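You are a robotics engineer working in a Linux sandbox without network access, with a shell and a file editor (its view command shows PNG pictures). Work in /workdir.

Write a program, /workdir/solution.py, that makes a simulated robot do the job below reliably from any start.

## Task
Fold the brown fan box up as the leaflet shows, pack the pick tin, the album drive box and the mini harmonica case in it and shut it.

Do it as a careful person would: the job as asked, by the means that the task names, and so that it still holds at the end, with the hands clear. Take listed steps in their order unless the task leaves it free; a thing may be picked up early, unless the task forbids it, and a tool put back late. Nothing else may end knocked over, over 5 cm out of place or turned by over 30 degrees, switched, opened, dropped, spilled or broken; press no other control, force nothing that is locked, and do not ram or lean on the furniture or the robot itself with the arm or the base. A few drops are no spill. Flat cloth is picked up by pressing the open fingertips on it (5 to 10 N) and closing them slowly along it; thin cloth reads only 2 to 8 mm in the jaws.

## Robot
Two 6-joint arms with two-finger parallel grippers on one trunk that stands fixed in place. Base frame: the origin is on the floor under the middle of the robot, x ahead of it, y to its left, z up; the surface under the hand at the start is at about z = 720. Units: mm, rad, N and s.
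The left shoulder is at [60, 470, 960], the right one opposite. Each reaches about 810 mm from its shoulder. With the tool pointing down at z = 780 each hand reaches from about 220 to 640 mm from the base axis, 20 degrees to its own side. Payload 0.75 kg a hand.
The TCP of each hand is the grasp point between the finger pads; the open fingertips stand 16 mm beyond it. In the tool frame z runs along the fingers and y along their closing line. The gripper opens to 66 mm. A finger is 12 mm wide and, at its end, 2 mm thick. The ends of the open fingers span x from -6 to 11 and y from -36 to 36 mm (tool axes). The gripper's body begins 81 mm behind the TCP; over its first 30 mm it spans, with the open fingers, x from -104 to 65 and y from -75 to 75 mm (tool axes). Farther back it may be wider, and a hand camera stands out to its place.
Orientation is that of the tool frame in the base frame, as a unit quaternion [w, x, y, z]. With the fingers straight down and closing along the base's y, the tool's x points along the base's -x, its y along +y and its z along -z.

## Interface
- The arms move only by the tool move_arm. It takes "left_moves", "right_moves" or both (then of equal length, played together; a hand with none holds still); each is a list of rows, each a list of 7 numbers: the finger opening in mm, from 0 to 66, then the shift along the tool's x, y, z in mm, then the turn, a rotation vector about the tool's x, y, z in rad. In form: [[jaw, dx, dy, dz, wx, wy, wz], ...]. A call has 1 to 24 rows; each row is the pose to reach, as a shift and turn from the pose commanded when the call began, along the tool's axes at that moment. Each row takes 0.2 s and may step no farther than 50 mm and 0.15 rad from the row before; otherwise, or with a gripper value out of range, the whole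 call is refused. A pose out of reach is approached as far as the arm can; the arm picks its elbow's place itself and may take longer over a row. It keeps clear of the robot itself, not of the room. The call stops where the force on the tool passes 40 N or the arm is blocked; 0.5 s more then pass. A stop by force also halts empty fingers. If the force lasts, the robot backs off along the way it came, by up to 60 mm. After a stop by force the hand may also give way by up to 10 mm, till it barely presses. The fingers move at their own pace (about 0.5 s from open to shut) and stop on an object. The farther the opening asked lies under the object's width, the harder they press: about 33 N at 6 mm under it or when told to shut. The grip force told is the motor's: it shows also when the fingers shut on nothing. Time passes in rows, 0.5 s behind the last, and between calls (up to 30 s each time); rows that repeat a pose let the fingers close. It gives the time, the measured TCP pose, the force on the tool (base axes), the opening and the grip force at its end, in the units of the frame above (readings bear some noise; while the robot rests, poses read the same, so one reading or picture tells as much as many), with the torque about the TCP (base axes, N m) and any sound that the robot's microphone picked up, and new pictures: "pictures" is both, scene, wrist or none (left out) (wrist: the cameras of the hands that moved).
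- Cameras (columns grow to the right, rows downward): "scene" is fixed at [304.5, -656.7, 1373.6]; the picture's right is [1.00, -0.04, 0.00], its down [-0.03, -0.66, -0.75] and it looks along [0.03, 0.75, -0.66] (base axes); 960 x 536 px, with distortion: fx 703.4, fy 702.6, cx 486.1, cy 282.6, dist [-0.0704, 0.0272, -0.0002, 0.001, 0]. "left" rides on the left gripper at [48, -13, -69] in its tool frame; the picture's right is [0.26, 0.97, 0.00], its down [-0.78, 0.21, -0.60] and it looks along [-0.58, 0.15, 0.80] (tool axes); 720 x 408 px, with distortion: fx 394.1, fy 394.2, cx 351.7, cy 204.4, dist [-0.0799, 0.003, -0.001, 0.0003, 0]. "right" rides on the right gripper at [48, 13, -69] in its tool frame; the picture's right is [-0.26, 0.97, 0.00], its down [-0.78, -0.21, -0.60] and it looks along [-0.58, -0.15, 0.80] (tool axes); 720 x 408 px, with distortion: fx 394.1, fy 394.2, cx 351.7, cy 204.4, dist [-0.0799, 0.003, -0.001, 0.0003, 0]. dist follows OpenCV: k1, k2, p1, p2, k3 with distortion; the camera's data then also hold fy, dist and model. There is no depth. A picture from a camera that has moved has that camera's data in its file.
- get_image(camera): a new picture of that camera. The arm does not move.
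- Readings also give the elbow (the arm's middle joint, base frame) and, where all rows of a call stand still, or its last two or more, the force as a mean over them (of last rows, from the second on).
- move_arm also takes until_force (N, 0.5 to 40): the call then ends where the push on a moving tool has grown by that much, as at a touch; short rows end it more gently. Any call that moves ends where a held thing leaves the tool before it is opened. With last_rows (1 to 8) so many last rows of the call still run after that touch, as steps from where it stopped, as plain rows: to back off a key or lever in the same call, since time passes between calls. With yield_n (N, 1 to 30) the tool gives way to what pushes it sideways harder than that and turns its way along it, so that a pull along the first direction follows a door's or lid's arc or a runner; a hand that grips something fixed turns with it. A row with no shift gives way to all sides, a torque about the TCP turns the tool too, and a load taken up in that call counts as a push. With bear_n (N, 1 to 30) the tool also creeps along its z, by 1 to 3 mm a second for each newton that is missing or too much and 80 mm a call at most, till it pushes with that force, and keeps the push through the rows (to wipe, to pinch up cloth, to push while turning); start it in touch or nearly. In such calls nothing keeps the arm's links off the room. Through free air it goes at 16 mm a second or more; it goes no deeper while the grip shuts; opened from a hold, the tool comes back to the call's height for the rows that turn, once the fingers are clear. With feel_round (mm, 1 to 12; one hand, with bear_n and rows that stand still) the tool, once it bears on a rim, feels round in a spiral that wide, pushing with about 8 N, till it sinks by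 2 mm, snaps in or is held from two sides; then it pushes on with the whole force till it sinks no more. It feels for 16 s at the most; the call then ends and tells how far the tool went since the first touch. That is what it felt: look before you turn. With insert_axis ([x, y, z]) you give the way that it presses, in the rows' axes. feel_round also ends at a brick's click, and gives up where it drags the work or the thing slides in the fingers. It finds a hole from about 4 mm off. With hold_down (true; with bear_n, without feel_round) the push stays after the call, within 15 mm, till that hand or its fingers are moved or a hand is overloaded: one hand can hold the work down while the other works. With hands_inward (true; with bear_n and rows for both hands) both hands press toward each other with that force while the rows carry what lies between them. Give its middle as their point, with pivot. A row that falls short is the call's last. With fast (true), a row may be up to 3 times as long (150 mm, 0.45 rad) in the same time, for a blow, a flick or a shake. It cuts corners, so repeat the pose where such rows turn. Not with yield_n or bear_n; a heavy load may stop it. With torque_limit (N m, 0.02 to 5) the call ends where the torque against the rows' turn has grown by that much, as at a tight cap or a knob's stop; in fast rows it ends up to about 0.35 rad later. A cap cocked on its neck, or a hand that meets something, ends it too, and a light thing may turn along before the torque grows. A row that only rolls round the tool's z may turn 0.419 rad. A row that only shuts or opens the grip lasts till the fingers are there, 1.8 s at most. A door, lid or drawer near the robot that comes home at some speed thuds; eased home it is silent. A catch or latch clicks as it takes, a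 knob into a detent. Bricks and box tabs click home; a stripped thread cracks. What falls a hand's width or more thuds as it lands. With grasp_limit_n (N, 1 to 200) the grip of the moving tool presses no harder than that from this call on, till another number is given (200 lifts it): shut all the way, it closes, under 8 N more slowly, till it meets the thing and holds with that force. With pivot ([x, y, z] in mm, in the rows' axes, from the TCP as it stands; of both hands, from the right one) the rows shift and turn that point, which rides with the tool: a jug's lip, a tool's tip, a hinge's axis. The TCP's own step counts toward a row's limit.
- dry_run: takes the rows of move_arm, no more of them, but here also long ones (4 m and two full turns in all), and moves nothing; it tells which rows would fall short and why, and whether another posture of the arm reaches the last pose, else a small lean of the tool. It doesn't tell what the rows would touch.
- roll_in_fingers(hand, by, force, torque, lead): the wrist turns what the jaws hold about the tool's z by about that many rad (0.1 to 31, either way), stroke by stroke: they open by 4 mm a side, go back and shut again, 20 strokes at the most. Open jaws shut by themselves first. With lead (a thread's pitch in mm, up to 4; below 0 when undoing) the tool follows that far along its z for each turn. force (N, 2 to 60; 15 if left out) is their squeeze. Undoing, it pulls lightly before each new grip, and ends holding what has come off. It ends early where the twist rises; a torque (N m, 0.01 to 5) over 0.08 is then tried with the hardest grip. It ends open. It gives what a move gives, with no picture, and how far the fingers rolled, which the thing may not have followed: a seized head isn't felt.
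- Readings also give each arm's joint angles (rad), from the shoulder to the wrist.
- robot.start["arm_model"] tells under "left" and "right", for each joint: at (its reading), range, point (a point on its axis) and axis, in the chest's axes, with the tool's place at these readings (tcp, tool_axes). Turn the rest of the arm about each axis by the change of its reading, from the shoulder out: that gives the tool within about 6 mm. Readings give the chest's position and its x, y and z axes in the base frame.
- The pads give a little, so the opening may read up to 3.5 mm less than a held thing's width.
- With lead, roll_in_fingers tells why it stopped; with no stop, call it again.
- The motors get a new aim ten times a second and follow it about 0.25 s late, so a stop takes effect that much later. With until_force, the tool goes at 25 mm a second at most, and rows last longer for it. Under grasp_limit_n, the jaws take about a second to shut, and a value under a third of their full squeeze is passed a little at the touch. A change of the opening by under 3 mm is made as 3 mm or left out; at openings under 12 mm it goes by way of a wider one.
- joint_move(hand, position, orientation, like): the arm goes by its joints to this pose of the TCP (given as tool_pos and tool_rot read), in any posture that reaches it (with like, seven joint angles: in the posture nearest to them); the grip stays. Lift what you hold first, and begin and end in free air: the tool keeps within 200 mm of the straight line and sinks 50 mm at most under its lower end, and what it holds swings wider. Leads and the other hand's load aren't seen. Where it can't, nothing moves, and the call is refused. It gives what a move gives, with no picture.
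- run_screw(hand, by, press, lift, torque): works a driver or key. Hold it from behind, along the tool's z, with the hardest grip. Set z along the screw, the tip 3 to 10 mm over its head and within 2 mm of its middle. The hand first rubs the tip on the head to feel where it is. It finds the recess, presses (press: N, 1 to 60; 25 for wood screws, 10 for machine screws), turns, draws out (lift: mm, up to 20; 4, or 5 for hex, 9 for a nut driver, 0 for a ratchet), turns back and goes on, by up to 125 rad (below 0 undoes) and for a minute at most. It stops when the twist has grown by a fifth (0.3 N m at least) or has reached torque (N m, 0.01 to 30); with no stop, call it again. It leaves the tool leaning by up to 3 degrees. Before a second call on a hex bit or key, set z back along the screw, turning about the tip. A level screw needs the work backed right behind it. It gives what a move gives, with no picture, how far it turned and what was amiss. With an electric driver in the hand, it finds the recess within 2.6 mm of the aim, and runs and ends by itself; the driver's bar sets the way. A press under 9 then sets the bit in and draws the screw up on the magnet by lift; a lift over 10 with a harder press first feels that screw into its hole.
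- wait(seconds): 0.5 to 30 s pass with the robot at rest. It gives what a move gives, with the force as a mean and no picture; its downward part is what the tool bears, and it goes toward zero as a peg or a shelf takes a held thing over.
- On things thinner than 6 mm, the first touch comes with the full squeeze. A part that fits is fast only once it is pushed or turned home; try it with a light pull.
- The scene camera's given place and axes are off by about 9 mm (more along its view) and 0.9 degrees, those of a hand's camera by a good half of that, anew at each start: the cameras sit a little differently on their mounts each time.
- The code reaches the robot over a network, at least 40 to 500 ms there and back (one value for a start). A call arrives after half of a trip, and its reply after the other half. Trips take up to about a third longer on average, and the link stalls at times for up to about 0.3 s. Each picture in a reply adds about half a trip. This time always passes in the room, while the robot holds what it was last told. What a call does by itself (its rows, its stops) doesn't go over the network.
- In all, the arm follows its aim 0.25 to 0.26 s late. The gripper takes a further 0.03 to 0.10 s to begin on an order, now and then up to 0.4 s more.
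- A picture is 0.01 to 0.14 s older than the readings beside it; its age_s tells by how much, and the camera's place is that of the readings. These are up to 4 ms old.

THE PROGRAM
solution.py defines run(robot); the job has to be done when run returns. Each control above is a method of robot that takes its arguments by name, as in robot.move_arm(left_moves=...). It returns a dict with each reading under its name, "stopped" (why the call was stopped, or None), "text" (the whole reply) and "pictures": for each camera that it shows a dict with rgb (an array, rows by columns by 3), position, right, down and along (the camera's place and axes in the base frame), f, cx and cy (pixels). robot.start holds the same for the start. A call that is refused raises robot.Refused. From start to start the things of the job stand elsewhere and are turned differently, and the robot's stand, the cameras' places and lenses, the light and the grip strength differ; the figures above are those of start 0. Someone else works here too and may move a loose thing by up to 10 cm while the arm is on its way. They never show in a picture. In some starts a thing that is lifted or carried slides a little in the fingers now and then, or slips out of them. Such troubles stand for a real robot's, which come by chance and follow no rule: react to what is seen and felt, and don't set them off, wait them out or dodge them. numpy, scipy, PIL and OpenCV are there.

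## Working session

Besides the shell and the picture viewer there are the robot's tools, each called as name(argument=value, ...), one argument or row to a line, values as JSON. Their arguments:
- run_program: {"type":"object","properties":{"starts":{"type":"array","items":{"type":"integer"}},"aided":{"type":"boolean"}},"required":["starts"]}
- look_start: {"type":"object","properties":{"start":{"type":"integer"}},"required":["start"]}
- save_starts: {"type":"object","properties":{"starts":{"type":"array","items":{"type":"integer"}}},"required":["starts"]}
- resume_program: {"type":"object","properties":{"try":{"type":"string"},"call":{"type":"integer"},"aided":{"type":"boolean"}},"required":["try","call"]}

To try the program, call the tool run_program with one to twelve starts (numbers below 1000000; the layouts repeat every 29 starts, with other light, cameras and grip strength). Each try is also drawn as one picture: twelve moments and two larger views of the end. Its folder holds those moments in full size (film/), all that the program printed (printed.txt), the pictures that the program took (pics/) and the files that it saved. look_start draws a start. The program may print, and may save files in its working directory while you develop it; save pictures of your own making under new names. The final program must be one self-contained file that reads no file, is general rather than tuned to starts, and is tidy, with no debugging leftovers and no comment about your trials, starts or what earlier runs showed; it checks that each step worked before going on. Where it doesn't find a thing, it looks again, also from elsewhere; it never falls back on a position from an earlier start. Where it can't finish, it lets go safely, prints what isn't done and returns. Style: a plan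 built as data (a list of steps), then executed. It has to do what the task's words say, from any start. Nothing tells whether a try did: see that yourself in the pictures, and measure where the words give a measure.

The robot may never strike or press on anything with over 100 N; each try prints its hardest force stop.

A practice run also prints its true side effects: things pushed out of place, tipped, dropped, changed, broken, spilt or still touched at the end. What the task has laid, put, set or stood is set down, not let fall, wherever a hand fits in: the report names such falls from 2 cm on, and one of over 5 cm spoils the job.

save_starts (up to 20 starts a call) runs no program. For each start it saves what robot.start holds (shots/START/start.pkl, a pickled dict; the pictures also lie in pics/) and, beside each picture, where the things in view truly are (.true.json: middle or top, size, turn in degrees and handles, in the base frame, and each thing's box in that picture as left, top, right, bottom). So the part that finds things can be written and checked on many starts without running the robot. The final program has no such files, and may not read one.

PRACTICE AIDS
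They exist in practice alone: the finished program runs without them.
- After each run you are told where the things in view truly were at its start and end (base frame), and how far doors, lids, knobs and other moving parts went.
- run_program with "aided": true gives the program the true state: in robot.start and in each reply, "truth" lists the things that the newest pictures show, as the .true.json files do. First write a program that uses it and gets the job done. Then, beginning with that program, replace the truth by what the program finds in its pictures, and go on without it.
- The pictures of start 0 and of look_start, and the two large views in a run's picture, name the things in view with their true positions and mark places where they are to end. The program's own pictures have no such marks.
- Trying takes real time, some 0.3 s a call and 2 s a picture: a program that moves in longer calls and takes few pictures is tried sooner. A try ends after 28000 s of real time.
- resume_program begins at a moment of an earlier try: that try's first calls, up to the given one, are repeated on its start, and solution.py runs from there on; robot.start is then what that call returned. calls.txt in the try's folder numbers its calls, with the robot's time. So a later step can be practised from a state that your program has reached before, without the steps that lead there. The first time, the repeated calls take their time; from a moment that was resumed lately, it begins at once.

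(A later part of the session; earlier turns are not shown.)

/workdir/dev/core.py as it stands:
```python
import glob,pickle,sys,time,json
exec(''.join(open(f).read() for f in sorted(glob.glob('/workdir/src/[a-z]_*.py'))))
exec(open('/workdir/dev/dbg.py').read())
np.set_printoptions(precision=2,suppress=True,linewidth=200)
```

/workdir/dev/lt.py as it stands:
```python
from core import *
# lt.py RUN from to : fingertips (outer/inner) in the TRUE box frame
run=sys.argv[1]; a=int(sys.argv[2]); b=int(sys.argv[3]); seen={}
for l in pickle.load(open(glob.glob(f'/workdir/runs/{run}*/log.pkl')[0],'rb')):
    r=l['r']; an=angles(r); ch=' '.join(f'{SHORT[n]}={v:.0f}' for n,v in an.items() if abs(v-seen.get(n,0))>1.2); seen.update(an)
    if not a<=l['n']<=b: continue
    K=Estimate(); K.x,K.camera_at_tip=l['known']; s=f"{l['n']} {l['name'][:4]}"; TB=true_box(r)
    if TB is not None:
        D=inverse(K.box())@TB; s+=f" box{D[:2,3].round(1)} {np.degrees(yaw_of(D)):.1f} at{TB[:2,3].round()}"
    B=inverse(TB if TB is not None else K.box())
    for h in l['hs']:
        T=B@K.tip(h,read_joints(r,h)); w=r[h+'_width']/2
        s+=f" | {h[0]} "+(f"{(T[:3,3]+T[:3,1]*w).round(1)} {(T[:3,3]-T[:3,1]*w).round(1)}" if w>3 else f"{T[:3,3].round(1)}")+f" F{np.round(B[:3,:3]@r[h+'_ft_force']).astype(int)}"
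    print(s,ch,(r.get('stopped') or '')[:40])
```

```bash
cd /workdir && cat src/c_vis.py; cat dev/dbg.py
```

```text
# ------------------------------------------------------------------ vision

MOUNT = {"left": pose(turn([-0.5431, -0.4181, 1.2643]), [48.3, -12.9, -69.2]),
         "right": pose(turn([-0.4483, -0.5825, 1.7589]), [48.3, 12.9, -69.2])}


class Picture:
    """A picture with its lens, and the joint readings that go with it."""

    def __init__(self, reply, camera):
        data = reply["pictures"][camera]
        self.camera, self.rgb = camera, np.asarray(data["rgb"])
        self.focal = vec(data["f"], data.get("fy", data["f"]))
        self.centre = vec(data["cx"], data["cy"])
        self.dist = np.asarray(data.get("dist", np.zeros(5)), float)
        u, _, v = np.linalg.svd(np.c_[data["right"], data["down"], data["along"]])
        self.stated = pose(u @ v, data["position"])
        self.q = read_joints(reply, camera) if camera in HANDS else None
        self.width = reply[camera + "_width"] if camera in HANDS else None
        self.smooth = balanced(cv2.GaussianBlur(self.rgb.astype(np.float32), (0, 0), 0.7))
        self.signs = is_card(self.smooth).astype(np.float32) - is_table(self.smooth)

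    def project(self, points):
        """Pixels of points in the camera's frame; those far outside the view land outside the picture."""
        z = np.maximum(points[..., 2], 1e-3)
        x, y = np.clip(points[..., 0] / z, -1.5, 1.5), np.clip(points[..., 1] / z, -1.0, 1.0)
        k1, k2, p1, p2, k3 = self.dist
        r = x * x + y * y
        return np.stack([x * k + 2 * p1 * x * y + p2 * (r + 2 * x * x),
                         y * k + p1 * (r + 2 * y * y) + 2 * p2 * x * y], -1) * self.focal + self.centre

    def sample(self, uv, image=None):
        uv = uv.astype(np.float32)
        return cv2.remap(self.smooth if image is None else image, uv[..., 0], uv[..., 1], cv2.INTER_LINEAR,
                         borderMode=cv2.BORDER_CONSTANT, borderValue=(np.nan,) * 4)

    def covered(self, poses):
        """A mask of what the panels cover, given their poses in the camera's frame."""
        mask = np.zeros(self.signs.shape, np.float32)
        for T, slab in zip(poses, SLABS):
            corners = apply(T, slab)
            uv = self.project(np.r_[corners, (corners + np.roll(corners, 2, 0)) / 2])
            cv2.fillConvexPoly(mask, cv2.convexHull(np.round(uv * 8).astype(np.int32)), 1.0, shift=3)
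        return mask

    def silhouette(self, poses, wanted):
        """The wanted panels' edge samples on the box's silhouette: panels, points, pixels and outward normals."""
        R = poses[EDGE_PANEL, :3, :3]
        under, outward = placed(poses, EDGE_PANEL, EDGE_POINT), np.einsum("nij,nj->ni", R, EDGE_NORMAL)
        uv, n = self.normals(under, np.cross(outward, R[:, :, 2]), outward)
        over = self.project(under + R[:, :, 2] * CARD)
        top = (((over - uv) * n).sum(1) > 0)[:, None]
        uv = np.where(top, over, uv)
        free = (self.sample(uv[:, None] + n[:, None] * vec(2.5, 6)[:, None], self.covered(poses)) < 0.5).all(1)
        free &= wanted[EDGE_PANEL]
        return EDGE_PANEL[free], (EDGE_POINT + top * EZ * CARD)[free], uv[free], n[free]

    def dashes(self, lines, period):
        """How strongly the flutes show along the best of these lines, whose points are 1 mm apart."""
        red = np.nan_to_num(self.sample(self.project(lines))[..., 0])
        wave = np.exp(2j * np.pi * np.arange(red.shape[1]) / period)
        level = cv2.blur(red, (round(period), 1))
        return (np.abs(((red - level) / np.maximum(level, 50)) @ wave) ** 2).max() / len(wave)

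    def normals(self, points, along, outward):
        """Pixels of edge points and the edges' outward normals there; all given in the camera's frame."""
        uv = self.project(points)
        t = self.project(points + along * 0.5) - uv
        n = np.c_[t[:, 1], -t[:, 0]] / (np.linalg.norm(t, axis=1)[:, None] + 1e-9)
        return uv, n * np.sign(((self.project(points + outward * 0.5) - uv) * n).sum(1))[:, None]

    def find_edges(self, uv, n, span, score):
        """The best edge within span pixels along each normal. score rates the colour profiles:
        it is given a function that tells the colours so many pixels outside the candidate."""
        margin = 18
        s = np.arange(-2 * span - margin, 2 * span + margin + 1) * 0.5
        profile = self.sample(uv[:, None] + n[:, None] * s[None, :, None])
        index = np.arange(margin, len(s) - margin)
        strength, valid = score(lambda px: profile[:, index + int(2 * px)])
        strength = np.nan_to_num(strength)
        rating = np.where(valid, strength, 0) * (1 - 0.3 * (s[index] / span) ** 2)
        best, rows = rating.argmax(1), np.arange(len(uv))
        found = (rating[rows, best] > 10) & (best > 0) & (best < len(index) - 1)
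        best = np.clip(best, 1, len(index) - 2)
        a, b, c = (strength[rows, best + k] for k in (-1, 0, 1))
        fine = np.clip(0.5 * (a - c) / np.minimum(a - 2 * b + c, -1e-6), -1, 1)
        return found, uv + n * (s[index][best] + 0.5 * fine)[:, None]


def redness(rgb):
    return np.log((rgb[..., 0] + 4) / (rgb[..., 1] + 4))


def yellowness(rgb):
    return np.log((rgb[..., 1] + 4) / (rgb[..., 2] + 4))


def balanced(rgb):
    """A picture without its camera's colour cast, going by the green of the table."""
    green = rgb[(yellowness(rgb) - redness(rgb) > 0.18) & (redness(rgb) < -0.03) & (yellowness(rgb) > 0) & (rgb[..., 1] > 50)]
    if len(green) < 3000:
        return rgb
    table = np.median(green, 0)
    return rgb * np.exp(np.clip([-0.17 - redness(table), 0, yellowness(table) - 0.15], -0.12, 0.12)).astype(np.float32)


def is_card(rgb):
    return (redness(rgb) > 0.08) & (rgb[..., 0] > 50) & (np.abs(yellowness(rgb) - 0.3) < 0.2)


def is_table(rgb):
    return (redness(rgb) < -0.08) & (rgb[..., 1] > 36) & (yellowness(rgb) > 0)


def is_yellow(rgb):
    return (rgb[..., 0] > 70) & (redness(rgb) > 0) & (yellowness(rgb) > 0.48)


def is_white(rgb, least):
    return (rgb.min(-1) > least) & (yellowness(rgb) < 0.17) & (np.abs(redness(rgb) - 0.02) < 0.1)


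def is_blue(rgb):
    return (rgb[..., 2] > 55) & (yellowness(rgb) < -0.13) & (redness(rgb) < -0.06)


ITEMS = {"pick tin": (60, 42, 17), "album drive box": (75, 36, 18), "mini harmonica case": (80, 30, 21)}  # yellow, white, blue
Item = namedtuple("Item", "pose length width height")


def card_to_table(at):
    inside = np.any([is_card(at(-px)) for px in (2, 4, 6)], 0)
    outside = np.any([is_table(at(px)) for px in (2, 4, 6)], 0)
    return 100 * (redness(at(-1)) - redness(at(1))), inside & outside


def finger_to_card(at):
    return at(1)[..., 0] - at(-1)[..., 0], is_card(at(3)) & (at(-3)[..., 0] < 0.55 * at(3)[..., 0])


def robust_fit(residuals, x, information, centre, scale, steps=3):
    """Gauss-Newton steps on Cauchy-weighted residuals with a Gaussian prior. Gives x and its information."""
    delta = 1e-3 / np.sqrt(np.diag(information))
    r = residuals(x)
    J = np.array([(residuals(x + d * e) - r) / d for d, e in zip(delta, np.eye(len(x)))]).T
    start, base = x, r
    for _ in range(steps * 3):
        r = base + J @ (x - start)
        w = 0.25 / (scale ** 2 + r ** 2)
        total = information + (J.T * w) @ J
        x = x - np.linalg.solve(total, J.T @ (w * r) + information @ (x - centre))
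    return x, total


def finger_outline(width):
    """Points on the fingers' outlines near their tips, with the edges' directions and outward sides."""
    points, along, outward = [], [], []
    for s in (-1, 1):
        near, far = vec(10.5, s * width / 2, 16), vec(0.7, s * width / 2, 16)
        edges = [(far, near - far, EZ, np.linspace(0.15, 0.85, 12)),
                 (far, vec(-0.18, 0, -1), -EX, np.linspace(2, 26, 12)),
                 (near + (0, s * 1.45, 0), vec(0.23, s * 0.29, -1), vec(1, s, 0), np.linspace(3, 22, 10))]
        for origin, direction, side, steps in edges:
            points += [origin + direction * u for u in steps]
            along += [unit(direction)] * len(steps)
            outward += [side] * len(steps)
    return np.array(points), np.array(along), np.array(outward)


def fit_fingers(pictures):
    """The pose of a hand's camera in the frame of its fingertips, from pictures of the fingers over card."""
    hand = pictures[0].camera
    x, information = np.zeros(6), np.diag(1 / vec(0.012, 0.012, 0.012, 5, 5, 5) ** 2)

    def to_camera(x):
        return inverse(MOUNT[hand] @ nudge(x))

    for span in (70, 50, 30, 16, 8, 4, 3):
        T, seen = to_camera(x), []
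        for picture in pictures:
            points, along, outward = finger_outline(picture.width)
            uv, n = picture.normals(apply(T, points), along @ T[:3, :3].T, outward @ T[:3, :3].T)
            found, edge = picture.find_edges(uv, n, span, finger_to_card)
            seen.append((points[found], edge[found], n[found]))
        points, edge, n = (np.concatenate(part) for part in zip(*seen))
        if len(points) < 40:
            return None

        def residuals(x):
            return ((pictures[0].project(apply(to_camera(x), points)) - edge) * n).sum(1)

        x, _ = robust_fit(residuals, x, information, 0, span / 5)
    if np.median(np.abs(residuals(x))) > 1.2:
        return None
    return pose(p=-TIP) @ MOUNT[hand] @ nudge(x)


class Estimate:
    """What is known of the box's place and folds, the arms' joint offsets and the cameras' mounts, with its spread."""
    BOX, SCENE, FOLDS, SIZE = slice(0, 3), slice(3, 9), slice(45, 59), 59
    ARM = {"left": slice(9, 27), "right": slice(27, 45)}
    ARM_SPREAD = [0.02, 0.025, 0.025, 0.05, 0.04, 0.04] + [0.004] * 3 + [2.5] * 3 + [0.02] * 3 + [5] * 3

    def __init__(self):
        self.x = np.zeros(self.SIZE)
        self.spread = np.diag(np.r_[40, 40, 0.2, [0.012] * 3, [7] * 3, self.ARM_SPREAD * 2, [0.05] * 14] ** 2)
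        self.camera_at_tip = {hand: pose(p=-TIP) @ MOUNT[hand] for hand in HANDS}
        self.locked = set()

    def box(self, x=None):
        x = self.x if x is None else x
        return pose(rot_z(x[2]), [x[0], x[1], TABLE])

    def loosen_box(self, shift, degrees):
        """The box may have moved by so much, and what is folded may have given a little."""
        self.spread[self.BOX, self.BOX] += np.diag(vec(shift, shift, np.radians(degrees)) ** 2)
        for crease in CREASES:
            if abs(self.angle(crease)) > 1 and crease not in self.locked:
                self.expect(crease, self.angle(crease), max(self.doubt(crease), 2.5))

    def lock(self, angles):
        """These creases are now held at these angles by other panels."""
        for crease, angle in angles.items():
            self.expect(crease, angle, 0.7)
            self.locked.add(crease)

    def expect(self, crease, angle, doubt):
        """A crease should now have that angle, give or take doubt."""
        k = self.FOLDS.start + CREASES.index(crease)
        self.spread[k], self.spread[:, k] = 0, 0
        self.x[k], self.spread[k, k] = angle, doubt ** 2

    def angle(self, crease):
        return self.x[self.FOLDS.start + CREASES.index(crease)]

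    def doubt(self, crease):
        return np.sqrt(np.diag(self.spread)[self.FOLDS.start + CREASES.index(crease)])

    def sure(self, panel):
        return panel == "floor" or self.doubt(panel) < 6 and self.sure(PANELS[panel][0])

    def arm_terms(self, hand, x=None):
        a = (self.x if x is None else x)[self.ARM[hand]]
        middle = vec(380, 0, TABLE)
        return a[:6], pose(p=middle) @ nudge(a[6:12]) @ pose(p=-middle), MOUNT[hand] @ nudge(a[12:])

    def hand_camera(self, hand, q, x=None):
        offsets, base, mount = self.arm_terms(hand, x)
        return base @ chain(hand, q + offsets)[0] @ mount

    def camera(self, picture, x=None):
        if picture.camera in HANDS:
            return self.hand_camera(picture.camera, picture.q, x)
        return picture.stated @ nudge((self.x if x is None else x)[self.SCENE])

    def tip(self, hand, q):
        return self.hand_camera(hand, q) @ inverse(self.camera_at_tip[hand])

    def joints(self, hand, tip, reach=REACH):
        offsets, base, mount = self.arm_terms(hand)
        q = joints_for(hand, inverse(base) @ tip @ self.camera_at_tip[hand] @ inverse(mount), reach)
        return None if q is None or np.any(np.abs(q - offsets)[3:] > 3.02) else q - offsets

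    def search(self, pictures, reach, swing):
        """The place (x, y, yaw) at which the box covers most card and least table,
        within reach (mm) and swing (degrees) of where it is thought to be."""
        points = placed(panel_poses(self.x[self.FOLDS]), FACE_PANEL, FACE_POINT)
        views = [(picture, inverse(self.camera(picture))) for picture in pictures]

        def best(middle, reach, step, yaw):
            line = np.arange(-reach, reach + 1, step)
            grid = np.array([(middle[0] + a, middle[1] + b, TABLE) for a in line for b in line])
            world = grid[:, None] + points @ rot_z(yaw).T
            score = sum(np.nan_to_num(picture.sample(picture.project(apply(T, world)), picture.signs)).mean(1)
                        for picture, T in views)
            score -= 1e-4 * np.linalg.norm(grid[:, :2] - self.x[:2], axis=1) + 0.01 * abs(yaw - self.x[2])
            return score.max(), *grid[score.argmax(), :2], yaw

        coarse = sorted(best(self.x, reach, 15, self.x[2] + np.radians(a)) for a in np.arange(-swing, swing + 1, 10))
        return vec(*max(best(found[1:], 20, 4, found[3] + np.radians(a))
                        for found in coarse[-1 - swing // 40:] for a in np.arange(-7.5, 8, 2.5))[1:])

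    def fit(self, picture, place):
        """Fit the edges of the panels that are not in doubt, starting with the box at place. Gives the box's
        pose in the camera's frame and takes the fit in; or None where the picture does not bear it out."""
        wobble = vec(0.006, 0.006, 0.004, 0.8, 0.8, 0.8) * (1 if picture.camera in HANDS else 0.1)
        centre = np.r_[self.x, np.zeros(6)]
        information = np.diag(np.r_[np.zeros(self.SIZE), 1 / wobble ** 2])
        information[:self.SIZE, :self.SIZE] = np.linalg.inv(self.spread)
        sure = np.array([self.sure(panel) for panel in PANELS])

        def view(x):
            return inverse(self.camera(picture, x) @ nudge(x[self.SIZE:])) @ self.box(x)

        def residuals(x):
            moved = placed(view(x) @ panel_poses(x[self.FOLDS]), panels[found], points[found])
            return ((picture.project(moved) - edge[found]) * n[found]).sum(1)

        x = np.r_[place, centre[3:]]
        for span in (24, 16, 10, 6, 4, 3):
            panels, points, uv, n = picture.silhouette(view(x) @ panel_poses(x[self.FOLDS]), sure)
            found, edge = picture.find_edges(uv, n, span, card_to_table) if len(uv) else ([], None)
            if np.sum(found) < 15:
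                return None
            x, total = robust_fit(residuals, x, information, centre, span / 5)
        inside, outside = picture.sample(uv[None] + n * vec(-5, 5)[:, None, None], picture.signs)
        agree, against = (np.abs(residuals(x)) < 1.5).sum(), ((inside < -0.5) | (outside > 0.5)).sum()
        surprise = (x - centre) @ information @ (x - centre)
        self.note = f"{picture.camera[0]}{agree}/{against}/{surprise:.0f}"
        if agree < 35 or against > 0.35 * agree or surprise > 60:
            return None
        self.x, self.spread = x[:self.SIZE], np.linalg.inv(total)[:self.SIZE, :self.SIZE]
        return view(x)

    def measure(self, picture, view, crease):
        """Try a crease at all angles: its panels should cover card, not table, and show flutes at their edge."""
        k, folds = CREASES.index(crease), self.x[self.FOLDS].copy()
        angles, rating = np.arange(-70.0 * ("ear" in crease), 140, 1.5), []
        pixel, period = (view[2, 3] / picture.focal[0]) ** 2, FLUTES.get(crease[:-1])
        for folds[k] in angles:
            poses = view @ panel_poses(folds)
            flutes = picture.dashes(apply(poses[k + 1], fluted_edge(crease)), period) if period else 0
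            rating.append(np.vdot(picture.covered(poses), picture.signs - 0.05) * pixel / 60 + 4 * flutes)
        rating = np.array(rating) - 2 * np.log1p(((angles - self.angle(crease)) / self.doubt(crease)) ** 2 / 3)
        best, weights = angles[rating.argmax()], np.exp(rating - rating.max())
        doubt = np.sqrt(np.average((angles - best) ** 2, weights=weights) + 4)
        if doubt < min(12, self.doubt(crease)) or np.interp(self.angle(crease), angles, weights) < 0.02:
            self.expect(crease, best, doubt)

    def see(self, picture, reach=30, swing=0):
        """Take in a picture if it shows the box about where it is thought to be."""
        view = self.fit(picture, self.search([picture], reach, swing))
        for crease in CREASES:
            if view is not None and picture.camera in HANDS and self.doubt(crease) >= 6:
                self.measure(picture, view, crease)
        return view is not None

    def find(self, pictures, reach, swing):
        """Search for a box that may be anywhere nearby."""
        before = self.x.copy(), self.spread.copy()
        self.x[self.BOX] = self.search(pictures, reach, swing)
        self.loosen_box(25, 8)
        if any([self.see(picture, 45, 10) for picture in pictures]):
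            return True
        self.x, self.spread = before
        return False

    def top_view(self, picture, xs, ys, height=0.0, image=None):
        """A picture's colours, or an image made from it, on a level grid; rows go with x."""
        grid = np.stack(np.broadcast_arrays(xs[:, None], ys[None], TABLE + height), -1)
        return picture.sample(picture.project(apply(inverse(self.camera(picture)), grid)), image)

    def obstacles(self, pictures):
        """Points that cover all but the free table and the flat blank."""
        xs, ys = np.arange(210, 680, 3.0), np.arange(-450, 660, 3.0)
        grid = np.stack(np.broadcast_arrays(xs[:, None], ys[None], TABLE), -1)
        blank = inland(apply(inverse(self.box()), grid)) > -3
        views = [self.top_view(picture, xs, ys) for picture in pictures]
        taken = (~np.any([is_table(view) | is_card(view) & blank for view in views], 0)).astype(np.uint8)
        return grid[taken & cv2.dilate(cv2.erode(taken, np.ones((11, 11))), np.ones((19, 19))) > 0]

    def footprints(self, picture, white):
        """The rectangles (corners x, y) on which bright or coloured things stand, each with the share that every
        item's colour has of it. A footprint is what an outline covers at the height of both its foot and its top."""
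        camera, rgb = self.camera(picture)[:3, 3], picture.smooth
        xs, ys = camera[0] + np.arange(-280.0, 280), camera[1] + np.arange(-280.0, 280)
        layers = np.dstack([is_yellow(rgb), is_white(rgb, white), is_blue(rgb)]).astype(np.float32)
        solid = cv2.morphologyEx(cv2.morphologyEx(layers.max(2), cv2.MORPH_OPEN, np.ones((2, 2))), cv2.MORPH_CLOSE, np.ones((7, 7)))
        foot, top = (self.top_view(picture, xs, ys, z, solid) > 0.5 for z in (8, 22))
        colours = np.nan_to_num(self.top_view(picture, xs, ys, 22, layers))
        for outline in cv2.findContours((foot & top).astype(np.uint8), cv2.RETR_EXTERNAL, cv2.CHAIN_APPROX_SIMPLE)[0]:
            if 700 < cv2.contourArea(cv2.convexHull(outline)) < 4500:
                corners = cv2.boxPoints(cv2.minAreaRect(outline))
                inside = cv2.fillPoly(np.zeros(top.shape, np.uint8), [np.round(corners).astype(np.int32)], 1) > 0
                yield corners[:, ::-1] + (xs[0], ys[0]), colours[inside].mean(0)

    def find_items(self, picture):
        """The items that lie in full view, flat or on their sides."""
        found = []
        for white in (90, 135, 190):
            for corners, shares in self.footprints(picture, white):
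                short, long = sorted((corners[1] - corners[0], corners[2] - corners[1]), key=np.linalg.norm)
                T = pose(rot_z(np.arctan2(long[1], long[0]) % np.pi), (*corners.mean(0), TABLE + 4))
                for share, (name, (length, *across)) in zip(shares, ITEMS.items()):
                    for (width, height), rarity in ((across, 0), (across[::-1], 1)):
                        misfit = abs(np.linalg.norm(long) + 1 - length) / 5 + abs(np.linalg.norm(short) + 1 - width) / 3
                        if misfit < 3.2 and share > 0.04 and share + 0.4 * shares[1] > 0.25:
                            found.append((misfit + rarity - 3 * share, name, Item(T, length, width, height)))
        items = {}
        for _, name, item in sorted(found, key=lambda each: each[0]):
            if name not in items and all(np.linalg.norm((item.pose - other.pose)[:3, 3]) > 15 for other in items.values()):
                items[name] = item
        return items


import pickle,base64,zlib,traceback
np.set_printoptions(precision=1,suppress=True,linewidth=200)
NAMES={'right side':'side+','left side':'side-','front wall':'front','wall top':'top','inner wall':'inner','back wall':'back','lid':'lid','lid flap':'flap','right lid wing':'wing+','left lid wing':'wing-','right front ear':'front ear+','left front ear':'front ear-','right back ear':'back ear+','left back ear':'back ear-'}
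SHORT={n:n.replace('front ear','fe').replace('back ear','be').replace('side','s').replace('wing','w') for n in NAMES.values()}
def truth(r):
    T={}
    for x in r.get('truth') or []: T.setdefault(x['name'].replace('brown fan box ',''),x)
    return T
def angles(r): return {NAMES[k]:v['now'] for k,v in truth(r).items() if k in NAMES}
def true_box(r):
    T=truth(r); a=[];b=[]
    for k,p,key in (('brown fan box',(0,0),'centre'),('right side',(86.5,0),'pivot'),('left side',(-86.5,0),'pivot'),('front wall',(0,-69),'pivot'),('back wall',(0,69),'pivot')):
        if k in T: a.append(p); b.append(T[k][key][:2])
    if len(a)<2: return None
    a=np.array(a)@[1,1j]; b=np.array(b)@[1,1j]; w=np.sum((b-b.mean())*np.conj(a-a.mean())); w/=abs(w); c=b.mean()-w*a.mean()
    return pose(rot_z(np.angle(w)),[c.real,c.imag,TABLE])
class Tap:
    """Counts calls, prints what truly happened, keeps a log."""
    def __init__(s,robot,n=0): s.r=robot; s.start=robot.start; s.Refused=robot.Refused; s.n=n; s.job=None; s.log=[]; s.seen={}; s.quiet=False
    def __getattr__(s,name):
        def f(**k):
            r=getattr(s.r,name)(**k)
            if name=='dry_run': return r
            s.n+=1; g=s.job; hs=[h for h in HANDS if h+'_moves' in k or k.get('hand')==h]
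            s.log.append(dict(n=s.n,name=name,hs=hs,r={a:b for a,b in r.items() if a!='pictures'},arms={h:dict(a.__dict__) for h,a in g.arms.items()},known=(g.known.x.copy(),g.known.camera_at_tip)))
            an=angles(r); ch=' '.join(f'{SHORT[n]}={v:.0f}' for n,v in an.items() if abs(v-s.seen.get(n,0))>1.2); s.seen.update({n:v for n,v in an.items() if abs(v-s.seen.get(n,0))>1.2})
            B=inverse(g.known.box()); out=''
            for h in hs:
                if h in getattr(g,'held',{}) and len(hs)>1: continue
                a=B@g.known.tip(h,read_joints(r,h)); b=B@g.goal(h); out+=f" {h[0]} {a[:3,3].round().astype(int)} e{(a-b)[:3,3].round().astype(int)} F{np.round(B[:3,:3]@r[h+'_ft_force']).astype(int)} w{r[h+'_width']:.0f}"
            TB=true_box(r); d=''
            if TB is not None:
                D=B@TB; t=truth(r).get('brown fan box',{}).get('tilt',0)
                if np.abs(D[:2,3]).max()>9 or abs(yaw_of(D))>0.03 or t: d=f' box{D[:2,3].round().astype(int)} {np.degrees(yaw_of(D)):.0f}'+(f' tilt {t}' if t else '')
            for n,v in truth(r).items():
                if n in ITEMS or n=='merchandise tray' or n=='tour t-shirt' or 'leaflet' in n:
                    c=vec(*v['centre']); o=s.seen.setdefault('@'+n,c)
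                    if np.abs(c-o).max()>2.5: s.seen['@'+n]=c; ch+=f" {n[:3]}->{(apply(inverse(TB),c) if TB is not None and n in ITEMS else c).round().astype(int)} y{v.get('yaw',0):.0f}"+(f" t{v['tilt']}" if v.get('tilt') else '')
            extra=[l for l in r.get('text','').split('\n') if any(w in l for w in('sound','hear','click','short','clear of','thud'))]
            if (name=='move_arm' and not s.quiet) or ch or extra or r.get('stopped'): print(f'{s.n}{out} | {ch}{d}',*extra,r.get('stopped') or '')
            return r
        return f
def dev(robot,plan,cls=None):
    """plan: list of (name, function(job))."""
    st=pickle.loads(zlib.decompress(base64.b64decode(STATE)))
    tap=Tap(robot,st.get('n',0)); g=(cls or Job)(tap); tap.job=g; first=0
    if 'cal' in st:
        g.known.x,g.known.spread,g.known.camera_at_tip=st['cal']; tap.G=g.known.box()@inverse(true_box(robot.start))
    elif 'known' in st:
        g.known.__dict__.update(st['known']); g.__dict__.update(st['job']); tap.G=st['G']; tap.seen=st['seen']
        for h in HANDS: g.arms[h].__dict__.update(st['arms'][h])
        first=[p[0] for p in plan].index(st['step'])
    else: tap.G=np.eye(4)
    states={}; spy(g); tap.quiet=True
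    import sys,io; out=sys.stdout; sys.stdout=buf=io.StringIO()
    def snap(name): states[name]=pickle.dumps(dict(n=tap.n,step=name,known=g.known.__dict__,arms={h:a.__dict__ for h,a in g.arms.items()},G=tap.G,seen=tap.seen,job={k:v for k,v in g.__dict__.items() if k not in('robot','reply','known','arms','last_seen')}))
    try:
        for name,f in plan[first:]:
            snap(name); print('==',name,'@',tap.n); f(g)
        snap('end'); print('== end @',tap.n)
    except SystemExit: print('!! gave up')
    except Exception: print('!!',traceback.format_exc()[-500:].replace('\n','\n!! '))
    print(*[f'{SHORT[n]}={v:.0f}' for n,v in tap.seen.items() if n in SHORT])
    sys.stdout=out; open('full.txt','w').write(buf.getvalue()); L=buf.getvalue().split('\n')
    print('\n'.join([l[:170] for l in L if VERBOSE or l.startswith(('!!','room','== end')) or 'Error' in l or 'stopped' in l or 'thud' in l]+L[-2:-1]*(not VERBOSE)))
    pickle.dump(states,open('states.pkl','wb')); pickle.dump(KEPT,open('kept.pkl','wb')); pickle.dump(tap.log,open('log.pkl','wb'))
KEPT=[]; VERBOSE=False
def spy(g):
    """Print how each picture fits."""
    if hasattr(Estimate,"spied"): return
    see=Estimate.see; Estimate.spied=True
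    def f(K,p,*a):
        KEPT.append(dict(locked=set(K.locked),x=K.x.copy(),spread=K.spread.copy(),tips=dict(K.camera_at_tip),pic={k:v for k,v in vars(p).items() if k not in('smooth','signs')},truth=g.reply.get('truth'),n=g.robot.n))
        K.note=p.camera[0]+'-'; ok=see(K,p,*a); TB=true_box(g.reply); d=''
        if ok and TB is not None:
            D=inverse(TB)@K.box(); d=f' off{D[:2,3]} {np.degrees(yaw_of(D)):.1f}'
        if ok:
            an=angles(g.reply); d+=''.join(f' {SHORT[n]}={K.angle(n):.0f}±{K.doubt(n):.0f}({an[n]:.0f})' for n in an if abs(K.angle(n)-an[n])>max(3.5,K.doubt(n)*0.6))
        print('   see',K.note,'' if ok else 'NO',d); return ok
    Estimate.see=f
def cheat(g,picture=False):
    if picture or true_box(g.reply) is None: g.reply=g.robot.get_image(camera='scene')
    B=g.robot.G@true_box(g.reply); g.known.x[:3]=B[0,3],B[1,3],yaw_of(B)
    if picture: print('   box',B[:2,3],round(np.degrees(yaw_of(B)),1))
```

```bash
cd /workdir && sed -n '/== shut/,$p' runs/085_start33/full.txt | cut -c1-260 | head -70; cd dev; python lt.py 085_start33 403 416 2>&1 | head -40
```

```text
== shut @ 403
405 r [ -1 -74  36] e[-1 -1 -2] F[-4 -3  2] w0 |  pic->[44  9 11] y-91 alb->[ 0  9 12] y-90 min->[-47   8  13] y-89 
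407 l [ -4  66 151] e[-4 -2 -1] F[-3  4  1] w0 | lid=14 back=83 
408 l [ -3  19 104] e[-3 -2  0] F[-2  5  4] w0 | top=86 lid=38 back=90 pic->[44  9 11] y-91 alb->[ 0  9 12] y-90 min->[-47   8  13] y-89 
409 l [-3 -1 83] e[-3  2 -3] F[-4  7  4] w0 | lid=62 
411 r [ -1 -62  55] e[-1 -7 -7] F[ -2 -10  -2] w0 | lid=59 flap=90 pic->[43  9 11] y-91 alb->[-1  8 12] y-90 
412 l [  3 -14  87] e[ 3 -5 16] F[-6 11 19] w0 | lid=57 flap=116 pic->[43  8 11] y-94 alb->[-1  8 12] y-92 min->[-48   8  13] y-91 box[  3 -19] -2 
413 r [   0 -141  120] e[ 0 -1  0] F[ 5  3 -4] w0 | lid=74 back=88 flap=60 box[  3 -19] -2 
414 l [ -1   1 118] e[-1  1 -2] F[ 4 -6 -5] w0 | lid=52 flap=59 back=71 pic->[44  9 11] y-93 alb->[ 0  8 12] y-91 min->[-47   8  13] y-90 box[  3 -34] -2 
415 l [ -3 463 322] e[ 0 -1  2] F[ 6 -2  1] w0 | lid=40 box[  3 -34] -2 
416 r [-97  11 139] e[ 0  1 -1] F[-3 -7 -1] w0 | back=50 box[  3 -34] -2 
   see r27/83/1 NO 
   see r132/13/5   off[ 2.9 -2. ] 0.1 flap=86±2(59) lid=-0±2(40) back=93±1(50) w+=-0±9(103)
!! FAILED shut 417 the lid stands at -0 degrees
419 r [  11 -327  322] e[0 1 2] F[5 2 1] w66 |  pic->[43  8 11] y-96 alb->[-1  9 12] y-94 min->[-48   7  13] y-93 box[2 4] -3 
   see r164/46/5   off[ 1.6 -1.5] 0.3 flap=86±2(59) lid=-0±2(41) w+=-0±9(103) back=93±2(50)
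427 r [  1 -65  26] e[ 1  0 -1] F[-4 -5  3] w9 |  pic->[44  9 11] y-91 alb->[ 0  9 12] y-90 min->[-47   8  13] y-88 
   see r155/78/2 NO 
   see r65/125/4 NO 
   see r277/14/23   off[ 4.5 -0.5] 0.1 flap=86±2(59) w+=120±10(103) lid=-4±2(41) w-=107±1(102) back=84±1(50)
   see s274/1/4   off[ 1.9 -2.1] 0.2 flap=86±2(59) w+=120±10(103) lid=-4±2(41) w-=107±1(102) back=84±1(50)
437 l [ -3  67 150] e[-3 -2 -2] F[-3  4  2] w0 | lid=45 back=60 
438 l [ -2  15 115] e[-2 -6 11] F[-6  7 13] w0 | lid=60 w-=108 w+=104 back=72 be-=98 be+=93 pic->[44  9 11] y-91 alb->[ 0  9 12] y-90 min->[-47   9  13] y-89 
439 l [-5 -2 85] e[-5  0 -1] F[-4  5  3] w0 | lid=68 w-=103 back=84 w+=103 be-=92 be+=89 s-=92 
441 r [ -4 -57  57] e[-4 -2 -5] F[-3 -9 -2] w0 | lid=65 flap=95 back=87 
442 l [ -3 -10  70] e[-3 -1 -1] F[-4  9  9] w0 | flap=122 lid=79 be-=90 
443 r [   0 -142  118] e[ 0 -2 -2] F[ 5  3 -4] w0 | lid=81 flap=93 
444 l [  1   1 119] e[ 1  1 -1] F[ 5 -7 -4] w0 | lid=87 flap=91 
   see r201/0/3   off[0.5 0.5] 0.1 w-=107±2(102) flap=86±2(91) w+=120±10(102)
449 r [  2 -58  50] e[2 0 0] F[ 2  3 -4] w0 | top=88 flap=86 inner=92 lid=93 pic->[44  9 11] y-92 
   see r213/0/2   off[ 1.3 -1.2] 0.3 w-=107±2(102) top=82±1(88) w+=120±10(102)
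   see r263/0/1   off[ 3.3 -2.2] 0.1 w-=107±2(102) top=82±1(88) w+=120±10(102)
== clear @ 454
== end @ 458
s-=92 be-=90 fe-=90 s+=92 be+=89 fe+=90 inner=92 top=88 front=90 w+=103 w-=103 flap=86 lid=93 back=87
403 move box[-6.9 -0.4] -2.3 at[347. -53.] | r [ 54.   -1.  172.7] [-11.9  -1.4 172.4] F[ 4  4 -3]  
404 join box[-1.8  1.1] -0.1 at[347. -53.] | r [  0.8 -65.6 142.4] [   1.2 -116.    99.9] F[ 6  4 -3]  
405 move box[-1.8  4.3] 0.1 at[347. -50.] | r [  0.7 -78.5  36.4] F[-4 -3  2]  
406 join box[-1.8  4.4] 0.1 at[347. -50.] | l [  1.1 247.  137. ] F[1 1 2]  
407 move box[-1.8  4.3] 0.1 at[347. -50.] | l [ -1.9  62.  150.8] F[-3  4  1] lid=14 back=83 
408 move box[-1.8 -1.8] 0.2 at[347. -56.] | l [ -1.5  21.2 104.1] F[-2  5  4] lid=38 back=90 
409 move box[-1.8 -2. ] 0.2 at[347. -56.] | l [-1.5  1.4 83.3] F[-4  7  4] lid=62 
410 move box[-1.8 -3. ] 0.2 at[347. -57.] | r [ -0.7 -84.   79.7] F[-3 -2  2]  
411 move box[ 0.5 -4.2] 0.1 at[350. -58.] | r [ -1.3 -57.4  55.4] F[ -2 -10  -2] lid=59 flap=90 
412 move box[  3.4 -18.8] -2.4 at[352. -73.] | l [-0.7  4.3 86.6] F[-7 10 19] lid=57 flap=116 
413 move box[  3.1 -18.8] -2.1 at[352. -73.] | r [   1.  -121.8  119.9] F[ 5  3 -4] lid=74 back=88 flap=60 
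414 move box[  2.7 -33.9] -1.6 at[352. -88.] | l [ -4.4  34.5 118.3] F[ 5 -6 -5] lid=52 flap=59 back=71 
415 join box[  2.7 -33.8] -1.6 at[352. -88.] | l [-19.5 496.1 322. ] F[ 6 -2  1] lid=40 
416 join box[  2.7 -33.9] -1.6 at[352. -88.] | r [-100.5   42.2  139. ] F[-2 -7 -1] back=50 
```

```bash
cd /workdir && for s in 33 35 46 48; do echo "--- $s"; sed -n '/== w+/,/== flap/p' runs/085_start$s/full.txt | cut -c1-150 | grep -v "^   see" | head -48; done
```

```text
--- 33
== w+ @ 234
254 l [ 39 163  27] e[-38 -17 -10] F[ 6 -4 -5] w66 | w+=16 
257 l [ 42 179  34] e[-7 -1 -2] F[11 -4 -5] w66 | w+=109 box[6 0] 2 
258 l [ 21 175  28] e[-8 -5  2] F[4 0 4] w66 | w+=145 box[6 0] 2 
259 l [ -1 176   8] e[-27  -4 -13] F[0 0 4] w66 | w+=85 box[6 0] 2 
260 l [ -1 171  12] e[-33  -8 -13] F[-5  3  3] w66 | w+=83 box[6 0] 2 
!! FAILED w+ 270 the wing+ stands at 86 degrees
284 l [ 37 174  35] e[-13  -6  -1] F[ 8 -3 -4] w66 | w+=120 
285 l [ 17 175  26] e[-12  -5  -1] F[ 3 -1  2] w66 | w+=152 
286 l [ 13 177  13] e[-15  -3  -6] F[ 0  3 15] w66 | w+=172 
294 l [ 75 180  57] e[ 1  1 -1] F[-6  2  2] w66 | w+=103 
== w- @ 299
303 l [-77 190  26] e[ 2 10 -9] F[-15   4   0] w66 | w-=34 box[-14   0] -6 
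304 l [-100  181   16] e[ 0  2 -2] F[1 0 2] w66 | w-=22 box[-14   0] -6 
306 l [-44 184  33] e[ 6  5 -1] F[-8  4  4] w66 | w-=92 box[-14   0] -6 
307 l [-24 183  23] e[ 6  3 -1] F[-5  1  7] w66 | w-=142 box[-14   0] -6 
308 l [-17 188  12] e[ 9  9 -7] F[-4  2  6] w66 | w-=170 box[-14   0] -6 
309 l [-16 188  11] e[11  9 -5] F[-5  5 16] w66 | w-=172 box[-14   0] -6 
316 l [-76 181  56] e[-1  2  0] F[ 5 -4 -5] w66 | w-=103 box[-15   0] -6 
== flap @ 319
--- 35
== w+ @ 225
231 r [  2 -65  28] e[2 0 1] F[-1 -1  1] w8 | top=87 box[8 2] 1 tilt 2 
245 l [ 42 158  34] e[-35 -22  -3] F[ 3 -3 -2] w66 | w+=19 
248 l [ 44 179  35] e[-6 -1 -1] F[11 -4 -6] w66 | w+=106 
249 l [ 25 178  27] e[-5 -2  0] F[7 0 1] w66 | w+=145 
250 l [ 12 178  15] e[-14  -1  -8] F[7 1 7] w66 | w+=172 
258 l [ 74 180  56] e[ 0  1 -1] F[-7  2  2] w66 | w+=103 
== w- @ 263
267 l [-79 190  27] e[ 0 10 -8] F[-15   4   0] w66 | w-=34 box[-12   1] -6 
268 l [-101  182   14] e[-1  3 -3] F[1 0 2] w66 | w-=11 box[-12   1] -6 
270 l [-48 181  34] e[3 2 0] F[-9  2  6] w66 | w-=88 box[-12   2] -6 
271 l [-27 181  23] e[ 4  2 -1] F[-7  1  6] w66 | w-=141 box[-12   2] -6 
272 l [-20 187  14] e[ 7  8 -6] F[-5  1  5] w66 | w-=167 box[-12   2] -6 
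273 l [-19 187  11] e[ 7  7 -4] F[-4  4 12] w66 | w-=172 box[-12   2] -6 
280 l [-75 180  56] e[0 1 1] F[ 5 -3 -5] w66 | w-=103 box[-12   2] -6 
== flap @ 283
--- 46
== w+ @ 214
234 l [ 42 156  33] e[-37 -23  -3] F[ 3 -5 -3] w66 | w+=18 
237 l [ 46 179  35] e[-5 -1 -1] F[12 -3 -6] w66 | w+=109 
238 l [ 25 176  28] e[-6 -4  2] F[ 6 -1  2] w66 | w+=146 
239 l [  3 175  10] e[-25  -5 -13] F[3 0 3] w66 | w+=93 
240 l [ -1 170  11] e[-34  -9 -14] F[-6  4  2] w66 | w+=85 
== w- @ 250
254 l [-81 189  25] e[ -1  10 -10] F[-17   6   0] w66 | w-=32 box[-12   0] -5 
255 l [-101  181   16] e[-1  2 -2] F[ 1 -1  2] w66 | w-=13 box[-12   0] -5 
257 l [-47 182  33] e[ 5  3 -1] F[-9  3  4] w66 | w-=92 box[-12   0] -5 
258 l [-27 182  23] e[ 4  2 -1] F[-6  1  7] w66 | w-=142 box[-12   0] -5 
259 l [-19 188  12] e[ 8  9 -8] F[-6  1  5] w66 | w-=170 box[-12   0] -5 
260 l [-19 188  11] e[ 7  8 -5] F[-7  6 15] w66 | w-=172 box[-12   1] -5 
267 l [-76 179  56] e[0 0 0] F[ 6 -4 -4] w66 | w-=103 box[-12   1] -5 
== flap @ 270
--- 48
== w+ @ 256
276 l [ 59 174  32] e[-18  -6  -4] F[ 9 -1 -4] w66 | w+=74 
277 l [ 96 179  20] e[-1 -1  0] F[-5  2  3] w66 | w+=36 
279 l [ 43 177  36] e[-6 -3  0] F[11 -3 -6] w66 | w+=100 
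280 l [ 23 178  27] e[-5 -2  1] F[6 0 4] w66 | w+=139 box[1 4] 2 
281 l [  8 178  14] e[-17  -2  -9] F[4 0 4] w66 | w+=172 box[1 4] 2 
289 l [ 73 180  57] e[ 0  1 -1] F[-7  3  2] w66 | w+=103 box[1 3] 2 
== w- @ 294
298 l [-75 191  28] e[ 3 11 -7] F[-15   5   0] w66 | w-=37 box[-12   1] -5 
299 l [-100  182   15] e[-1  3 -2] F[ 0 -1  1] w66 | w-=22 box[-12   1] -5 
301 l [-46 184  31] e[ 4  5 -3] F[-9  4  5] w66 | w-=86 box[-12   1] -5 
302 l [-25 183  23] e[ 5  4 -2] F[-6  1  5] w66 | w-=139 box[-12   1] -5 
303 l [-18 188  12] e[ 7  8 -7] F[-5  3  5] w66 | w-=168 box[-12   1] -5 
304 l [-18 188  10] e[ 8  9 -6] F[-4  4 10] w66 | w-=172 box[-13   1] -5 
311 l [-75 179  57] e[0 0 2] F[ 4 -5 -4] w66 | w-=103 box[-13   1] -5 
== flap @ 314
```

```bash
cd /workdir && cat dev/ed.py dev/lt.py; cat src/a_geom.py | sed -n 60,147p
```

```text
from core import *
import os
FULL={'s-':'side-','s+':'side+','w+':'wing+','w-':'wing-','flap':'flap'}
for st in sys.argv[2:] or FULL:
  for f in sorted(glob.glob(f'/workdir/runs/{sys.argv[1]}*/log.pkl')):
    d=os.path.dirname(f); S=sorted((pickle.loads(v)['n'],k) for k,v in pickle.load(open(d+'/states.pkl','rb')).items())
    L=[l for l in pickle.load(open(f,'rb')) if [k for n,k in S if n<l['n']][-1]==st and len(l['hs'])==2]
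    if not L: continue
    s=f"{st} {d.split('/')[-1][9:]} {L[0]['n']}: "; h='left' if L[0]['arms']['left']['jaw']>30 else 'right'; B0=true_box(L[0]['r'])
    K=Estimate(); K.x,K.camera_at_tip=L[0]['known']; out=EY if st=='flap' else EX*int(st[-1]+'1'); hinge={'s':86.5,'w':82,'f':245.4}[st[0]]
    for i,l in enumerate(L[:15]):
        if i in(3,4,9,10,11,12,13): continue
        a=angles(l['r']).get(FULL[st],np.nan); T=inverse(K.box())@K.tip(h,read_joints(l['r'],h)); p=T[:3,3]+T[:3,1]*np.sign(T[:3,1]@out)*l['r'][h+'_width']/2
        s+=f"({p@out-hinge:.0f},{p[2]:.0f})"+(f"{a:.0f}° " if i>1 else ' ')
        if i==2 and B0 is not None and true_box(l['r']) is not None:
            D=inverse(B0)@true_box(l['r']); c=out*hinge+EY*184*(st[0]=='w'); s+=f"[mv{(apply(D,c)-c)@out:.0f} {np.degrees(yaw_of(D)):.0f}] "
    print(s,h[0],'F',np.round(K.box()[:3,:3].T@L[1]['r'][h+'_ft_force']).astype(int))
from core import *
# lt.py RUN from to : fingertips (outer/inner) in the TRUE box frame
run=sys.argv[1]; a=int(sys.argv[2]); b=int(sys.argv[3]); seen={}
for l in pickle.load(open(glob.glob(f'/workdir/runs/{run}*/log.pkl')[0],'rb')):
    r=l['r']; an=angles(r); ch=' '.join(f'{SHORT[n]}={v:.0f}' for n,v in an.items() if abs(v-seen.get(n,0))>1.2); seen.update(an)
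    if not a<=l['n']<=b: continue
    K=Estimate(); K.x,K.camera_at_tip=l['known']; s=f"{l['n']} {l['name'][:4]}"; TB=true_box(r)
    if TB is not None:
        D=inverse(K.box())@TB; s+=f" box{D[:2,3].round(1)} {np.degrees(yaw_of(D)):.1f} at{TB[:2,3].round()}"
    B=inverse(TB if TB is not None else K.box())
    for h in l['hs']:
        T=B@K.tip(h,read_joints(r,h)); w=r[h+'_width']/2
        s+=f" | {h[0]} "+(f"{(T[:3,3]+T[:3,1]*w).round(1)} {(T[:3,3]-T[:3,1]*w).round(1)}" if w>3 else f"{T[:3,3].round(1)}")+f" F{np.round(B[:3,:3]@r[h+'_ft_force']).astype(int)}"
    print(s,ch,(r.get('stopped') or '')[:40])
def pose(R=np.eye(3), p=(0, 0, 0)):
    T = np.eye(4)
    T[:3, :3], T[:3, 3] = R, p
    return T


def inverse(T):
    return pose(T[:3, :3].T, -T[:3, :3].T @ T[:3, 3])


def apply(T, points):
    return np.asarray(points, float) @ T[:3, :3].T + T[:3, 3]


def nudge(x):
    """The pose for a small turn x[:3] and shift x[3:]."""
    return pose(turn(x[:3]), x[3:6])


def about(point, axis, degrees):
    R = turn(unit(axis) * np.radians(degrees))
    return pose(R, point - R @ point)


def aim(z, y):
    """Tool axes with the fingers along z, closing as nearly along y as can be."""
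    z = unit(z)
    y = unit(np.asarray(y, float) - z * (z @ y))
    return np.c_[np.cross(y, z), y, z]


def between(A, B, u):
    R = A[:3, :3] @ turn(turn_of(A[:3, :3].T @ B[:3, :3]) * u)
    return pose(R, A[:3, 3] + (B[:3, 3] - A[:3, 3]) * u)


# -------------------------------------------------------------- kinematics

UPPER_ARM = vec(59.55, 0, 300)
FOREARM = 300.0
HAND = 199.7
REACH = 597.0
Q_LOW = vec(-3.0, -1.78, 0.06, -3.0, -1.8, -3.0)
Q_HIGH = vec(3.0, 1.2, 3.08, 3.0, 2.16, 3.0)
TIP = vec(5.5, 0, 16)


def shoulder(hand):
    return vec(60, -470 * SIDE[hand], 960)


def chain(hand, q):
    """The TCP's pose, and each joint's axis and a point on it."""
    s, S = SIDE[hand], shoulder(hand)
    R1 = rot_z(s * q[0])
    R2 = R1 @ rot_y(q[1])
    R3 = R2 @ rot_y(q[2])
    R4 = R3 @ rot_z(s * q[3])
    R = R4 @ rot_y(q[4]) @ rot_z(s * q[5])
    E = S + R2 @ UPPER_ARM
    W = E + R3[:, 2] * FOREARM
    axes = np.array([s * EZ, R1[:, 1], R1[:, 1], s * R3[:, 2], R4[:, 1], s * R[:, 2]])
    return pose(R, W + R[:, 2] * HAND), axes, np.array([S, S, E, W, W, W])


def joints_for(hand, T, reach=REACH):
    """Elbow-up joint angles for a TCP pose; None where it is out of reach."""
    s = SIDE[hand]
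    d = T[:3, 3] - T[:3, 2] * HAND - shoulder(hand)
    far, upper = np.linalg.norm(d), np.linalg.norm(UPPER_ARM)
    if not 170 < far < reach:
        return None
    heading, slope = np.arctan2(d[1], d[0]), np.arccos(d[2] / far)
    a = np.arccos((upper ** 2 + far ** 2 - FOREARM ** 2) / (2 * upper * far))
    b = np.arccos((FOREARM ** 2 + far ** 2 - upper ** 2) / (2 * FOREARM * far))
    q2 = slope - a - np.arctan2(UPPER_ARM[0], UPPER_ARM[2])
    M = (rot_z(heading) @ rot_y(slope + b)).T @ T[:3, :3]
    q = vec(s * heading, q2, slope + b - q2, s * np.arctan2(M[1, 2], M[0, 2]),
            np.arccos(np.clip(M[2, 2], -1, 1)), s * np.arctan2(M[2, 1], -M[2, 0]))
    if abs(q[3]) > 2.2 or abs(q[5]) > 2.9 and q[4] < 0.25:
        q[3:] = wrapped(q[3] + np.pi), -q[4], wrapped(q[5] + np.pi)
    return q if np.all(q > Q_LOW) and np.all(q < Q_HIGH) else None


def read_joints(reply, hand):
    return np.array(reply[hand + "_joint angles"], float)[[0, 1, 3, 4, 5, 6]]
```

```bash
cd /workdir/dev && cat dry.py; sed -n '/== w+/,$p' ../runs/085_start42/full.txt | cut -c1-170 | head -20; grep room ../runs/085_start42/full.txt
```

```text
from core import *
import multiprocessing,os
class Fake:
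    Refused=KeyError
    def __init__(s):
        s.start={h+'_joint angles':np.insert(PARK,2,0) for h in HANDS}; s.g=None; s.w=8
    def rep(s,**k):
        return dict({h+'_joint angles':np.insert(a.q,2,0) for h,a in s.g.arms.items()},stopped=None,text='',heard='click',**{h+'_width':s.w for h in HANDS})
    move_arm=joint_move=rep
def layout(s):
    T={}
    for f in glob.glob(f'/workdir/shots/{s}/**/*.true.json',recursive=True):
        d=json.load(open(f)); d=d if isinstance(d,list) else d.get('things',d)
        for x in d: T[x['name']]=x
    return T
def test(a):
    s,seed=a; rng=np.random.default_rng(seed*100+s); T=layout(s); t=T['album drive box']; c=vec(*t['centre']); y=np.radians(t['yaw'])
    P=np.array([c[:2]+rot_z(y)[:2,:2]@(a,b) for a in(-50,50) for b in np.linspace(-110,110,45)]); low=P[(P[:,0]>250)&(P[:,0]<480),1].max()
    r=Fake(); g=Job(r); r.g=g; high=T['folded tour t-shirt']['centre'][1]+795 if 'folded tour t-shirt' in T else min(low+540,455); K=g.known
    if seed:
        for h in HANDS: K.x[K.ARM[h]][:6]=rng.normal(size=6)*vec(0.012,0.015,0.015,0.04,0.03,0.03)
    OB=np.array([(400,low,720),(370,high,720),(590,(low+high)/2,720)],float)
    b=T['brown fan box']; K.x[:3]=*b['centre'][:2],np.radians(b['yaw'])
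    g.plan_places(OB)
    if seed: K.x[:2]+=rng.normal(size=2)*15; K.x[2]+=rng.normal()*0.15
    def look(hand,spot,distance=170,cameras='',**st):
        if OTHER[hand] not in g.held: g.park(OTHER[hand])
        tip=g.viewpoint(hand,apply(K.box(),(*spot,0)),distance,**st)
        if tip is None: notes.add('noview '+name)
        else: g.fly(hand,tip,tip[2,3]-TABLE)
    def check(hand,spot,crease,hoped,least,**st): look(hand,spot,**st); K.expect(crease,hoped,2)
    br=Job.bring
    def bring(x,y,locked=False):
        br(g,x,y,locked)
        if seed and x is not None and not g.held: K.x[0]=x+rng.uniform(-8,8); K.x[1]=y+rng.uniform(-8,8)
    def pack(n):
        g.bring(WORK_X,g.pack_y,True)
        if n not in T: return
        t=T[n]; it=Item(pose(rot_z(np.radians(t['yaw'])%np.pi),(*t['centre'][:2],724)),*ITEMS[n]); r.w=it.width
        g.fly('right',raised(g.grip(it),85)); g.take(it,(43,-1,-45)[list(ITEMS).index(n)],CARD); r.w=8
    sl=g.slide; cnt=[]
    def slide(**p):
        if name.startswith('turn it'): cnt.append(len(p))
        sl(**p)
    g.slide=slide
    g.overview=lambda:[]; K.find=lambda *a:True; K.obstacles=lambda p:OB
    g.look,g.check,g.bring,g.calibrate=look,check,bring,lambda h:None; stat={}; notes=set()
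    cf=Arm.command_for
    def spyc(a,q,push):
        P=apply(chain(a.name,q)[0],BODY+TIP); gap=P[P[:,2]<845,0].min(initial=999)-180
        if gap<2: stat[name]=(round(gap),(inverse(K.box())@K.tip(a.name,q))[:3,3].round().tolist(),round(K.x[0]))
        if abs(q[3])>2 and os.environ.get('Q'): stat[name+'Q']=(a.name[0],round(q[3],1),round(q[4],2))
        return cf(a,q,push)
    Arm.command_for=spyc; out=''
    for name,f,*args in PLAN[1:]:
        try: pack(*args) if f is Job.pack else f(g,*args)
        except Failed as e:
            out+=f' [{name}: {e} {[x.name for x in traceback.extract_tb(e.__traceback__)][1:]}]'; g.held.clear()
            if 'turn it' in name: K.x[:3]=392,g.flat_y,0
    Arm.command_for=cf
    if len(cnt)>5: out+=str(cnt)
    return f'{s}/{seed} low {low:.0f}{out} {stat or ""} {notes or ""}' if out or stat or notes else None
if __name__=='__main__':
    jobs=[(s,k) for s in (eval(sys.argv[2]) if len(sys.argv)>2 else range(29)) for k in range(int(sys.argv[1]))]
    with multiprocessing.Pool(2) as p: print(*filter(None,p.map(test,jobs)),sep='\n')
== w+ @ 277
   see l287/0/8   off[0.2 1.3] 0.2
!! FAILED w+ 288 the right hand cannot reach the box where it lies
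   see r202/2/3   off[-0.8  2.1] 0.1
!! FAILED w+ 294 the right hand cannot reach the box where it lies
   see r197/1/2   off[-1.4  2.8] 0.1
!! FAILED w+ 300 the right hand cannot reach the box where it lies
   see r198/2/2   off[-1.2  2.4] 0.1
!! FAILED w+ 306 the right hand cannot reach the box where it lies
   see r193/1/0   off[-0.9  2.6] 0.1
!! gave up
w+=0 s-=92 fe-=90 be-=90 s+=92 fe+=90 be+=85 inner=98 top=81 front=90
room -36.0 465.0 606.0
```

```bash
cd /workdir && ls runs/085_start42/ runs/085_start42/film | head -40; cat dev/core.py
```

```text
runs/085_start42/:
calls.txt
film
film.png
full.txt
kept.pkl
log.pkl
pics
printed.txt
solution.py
states.pkl

runs/085_start42/film:
00_0s.png
01_23s.png
02_62s.png
03_88s.png
04_110s.png
05_160s.png
06_196s.png
07_271s.png
08_336s.png
09_414s.png
10_554s.png
11_607s.png
import glob,pickle,sys,time,json
exec(''.join(open(f).read() for f in sorted(glob.glob('/workdir/src/[a-z]_*.py'))))
exec(open('/workdir/dev/dbg.py').read())
np.set_printoptions(precision=2,suppress=True,linewidth=200)
```

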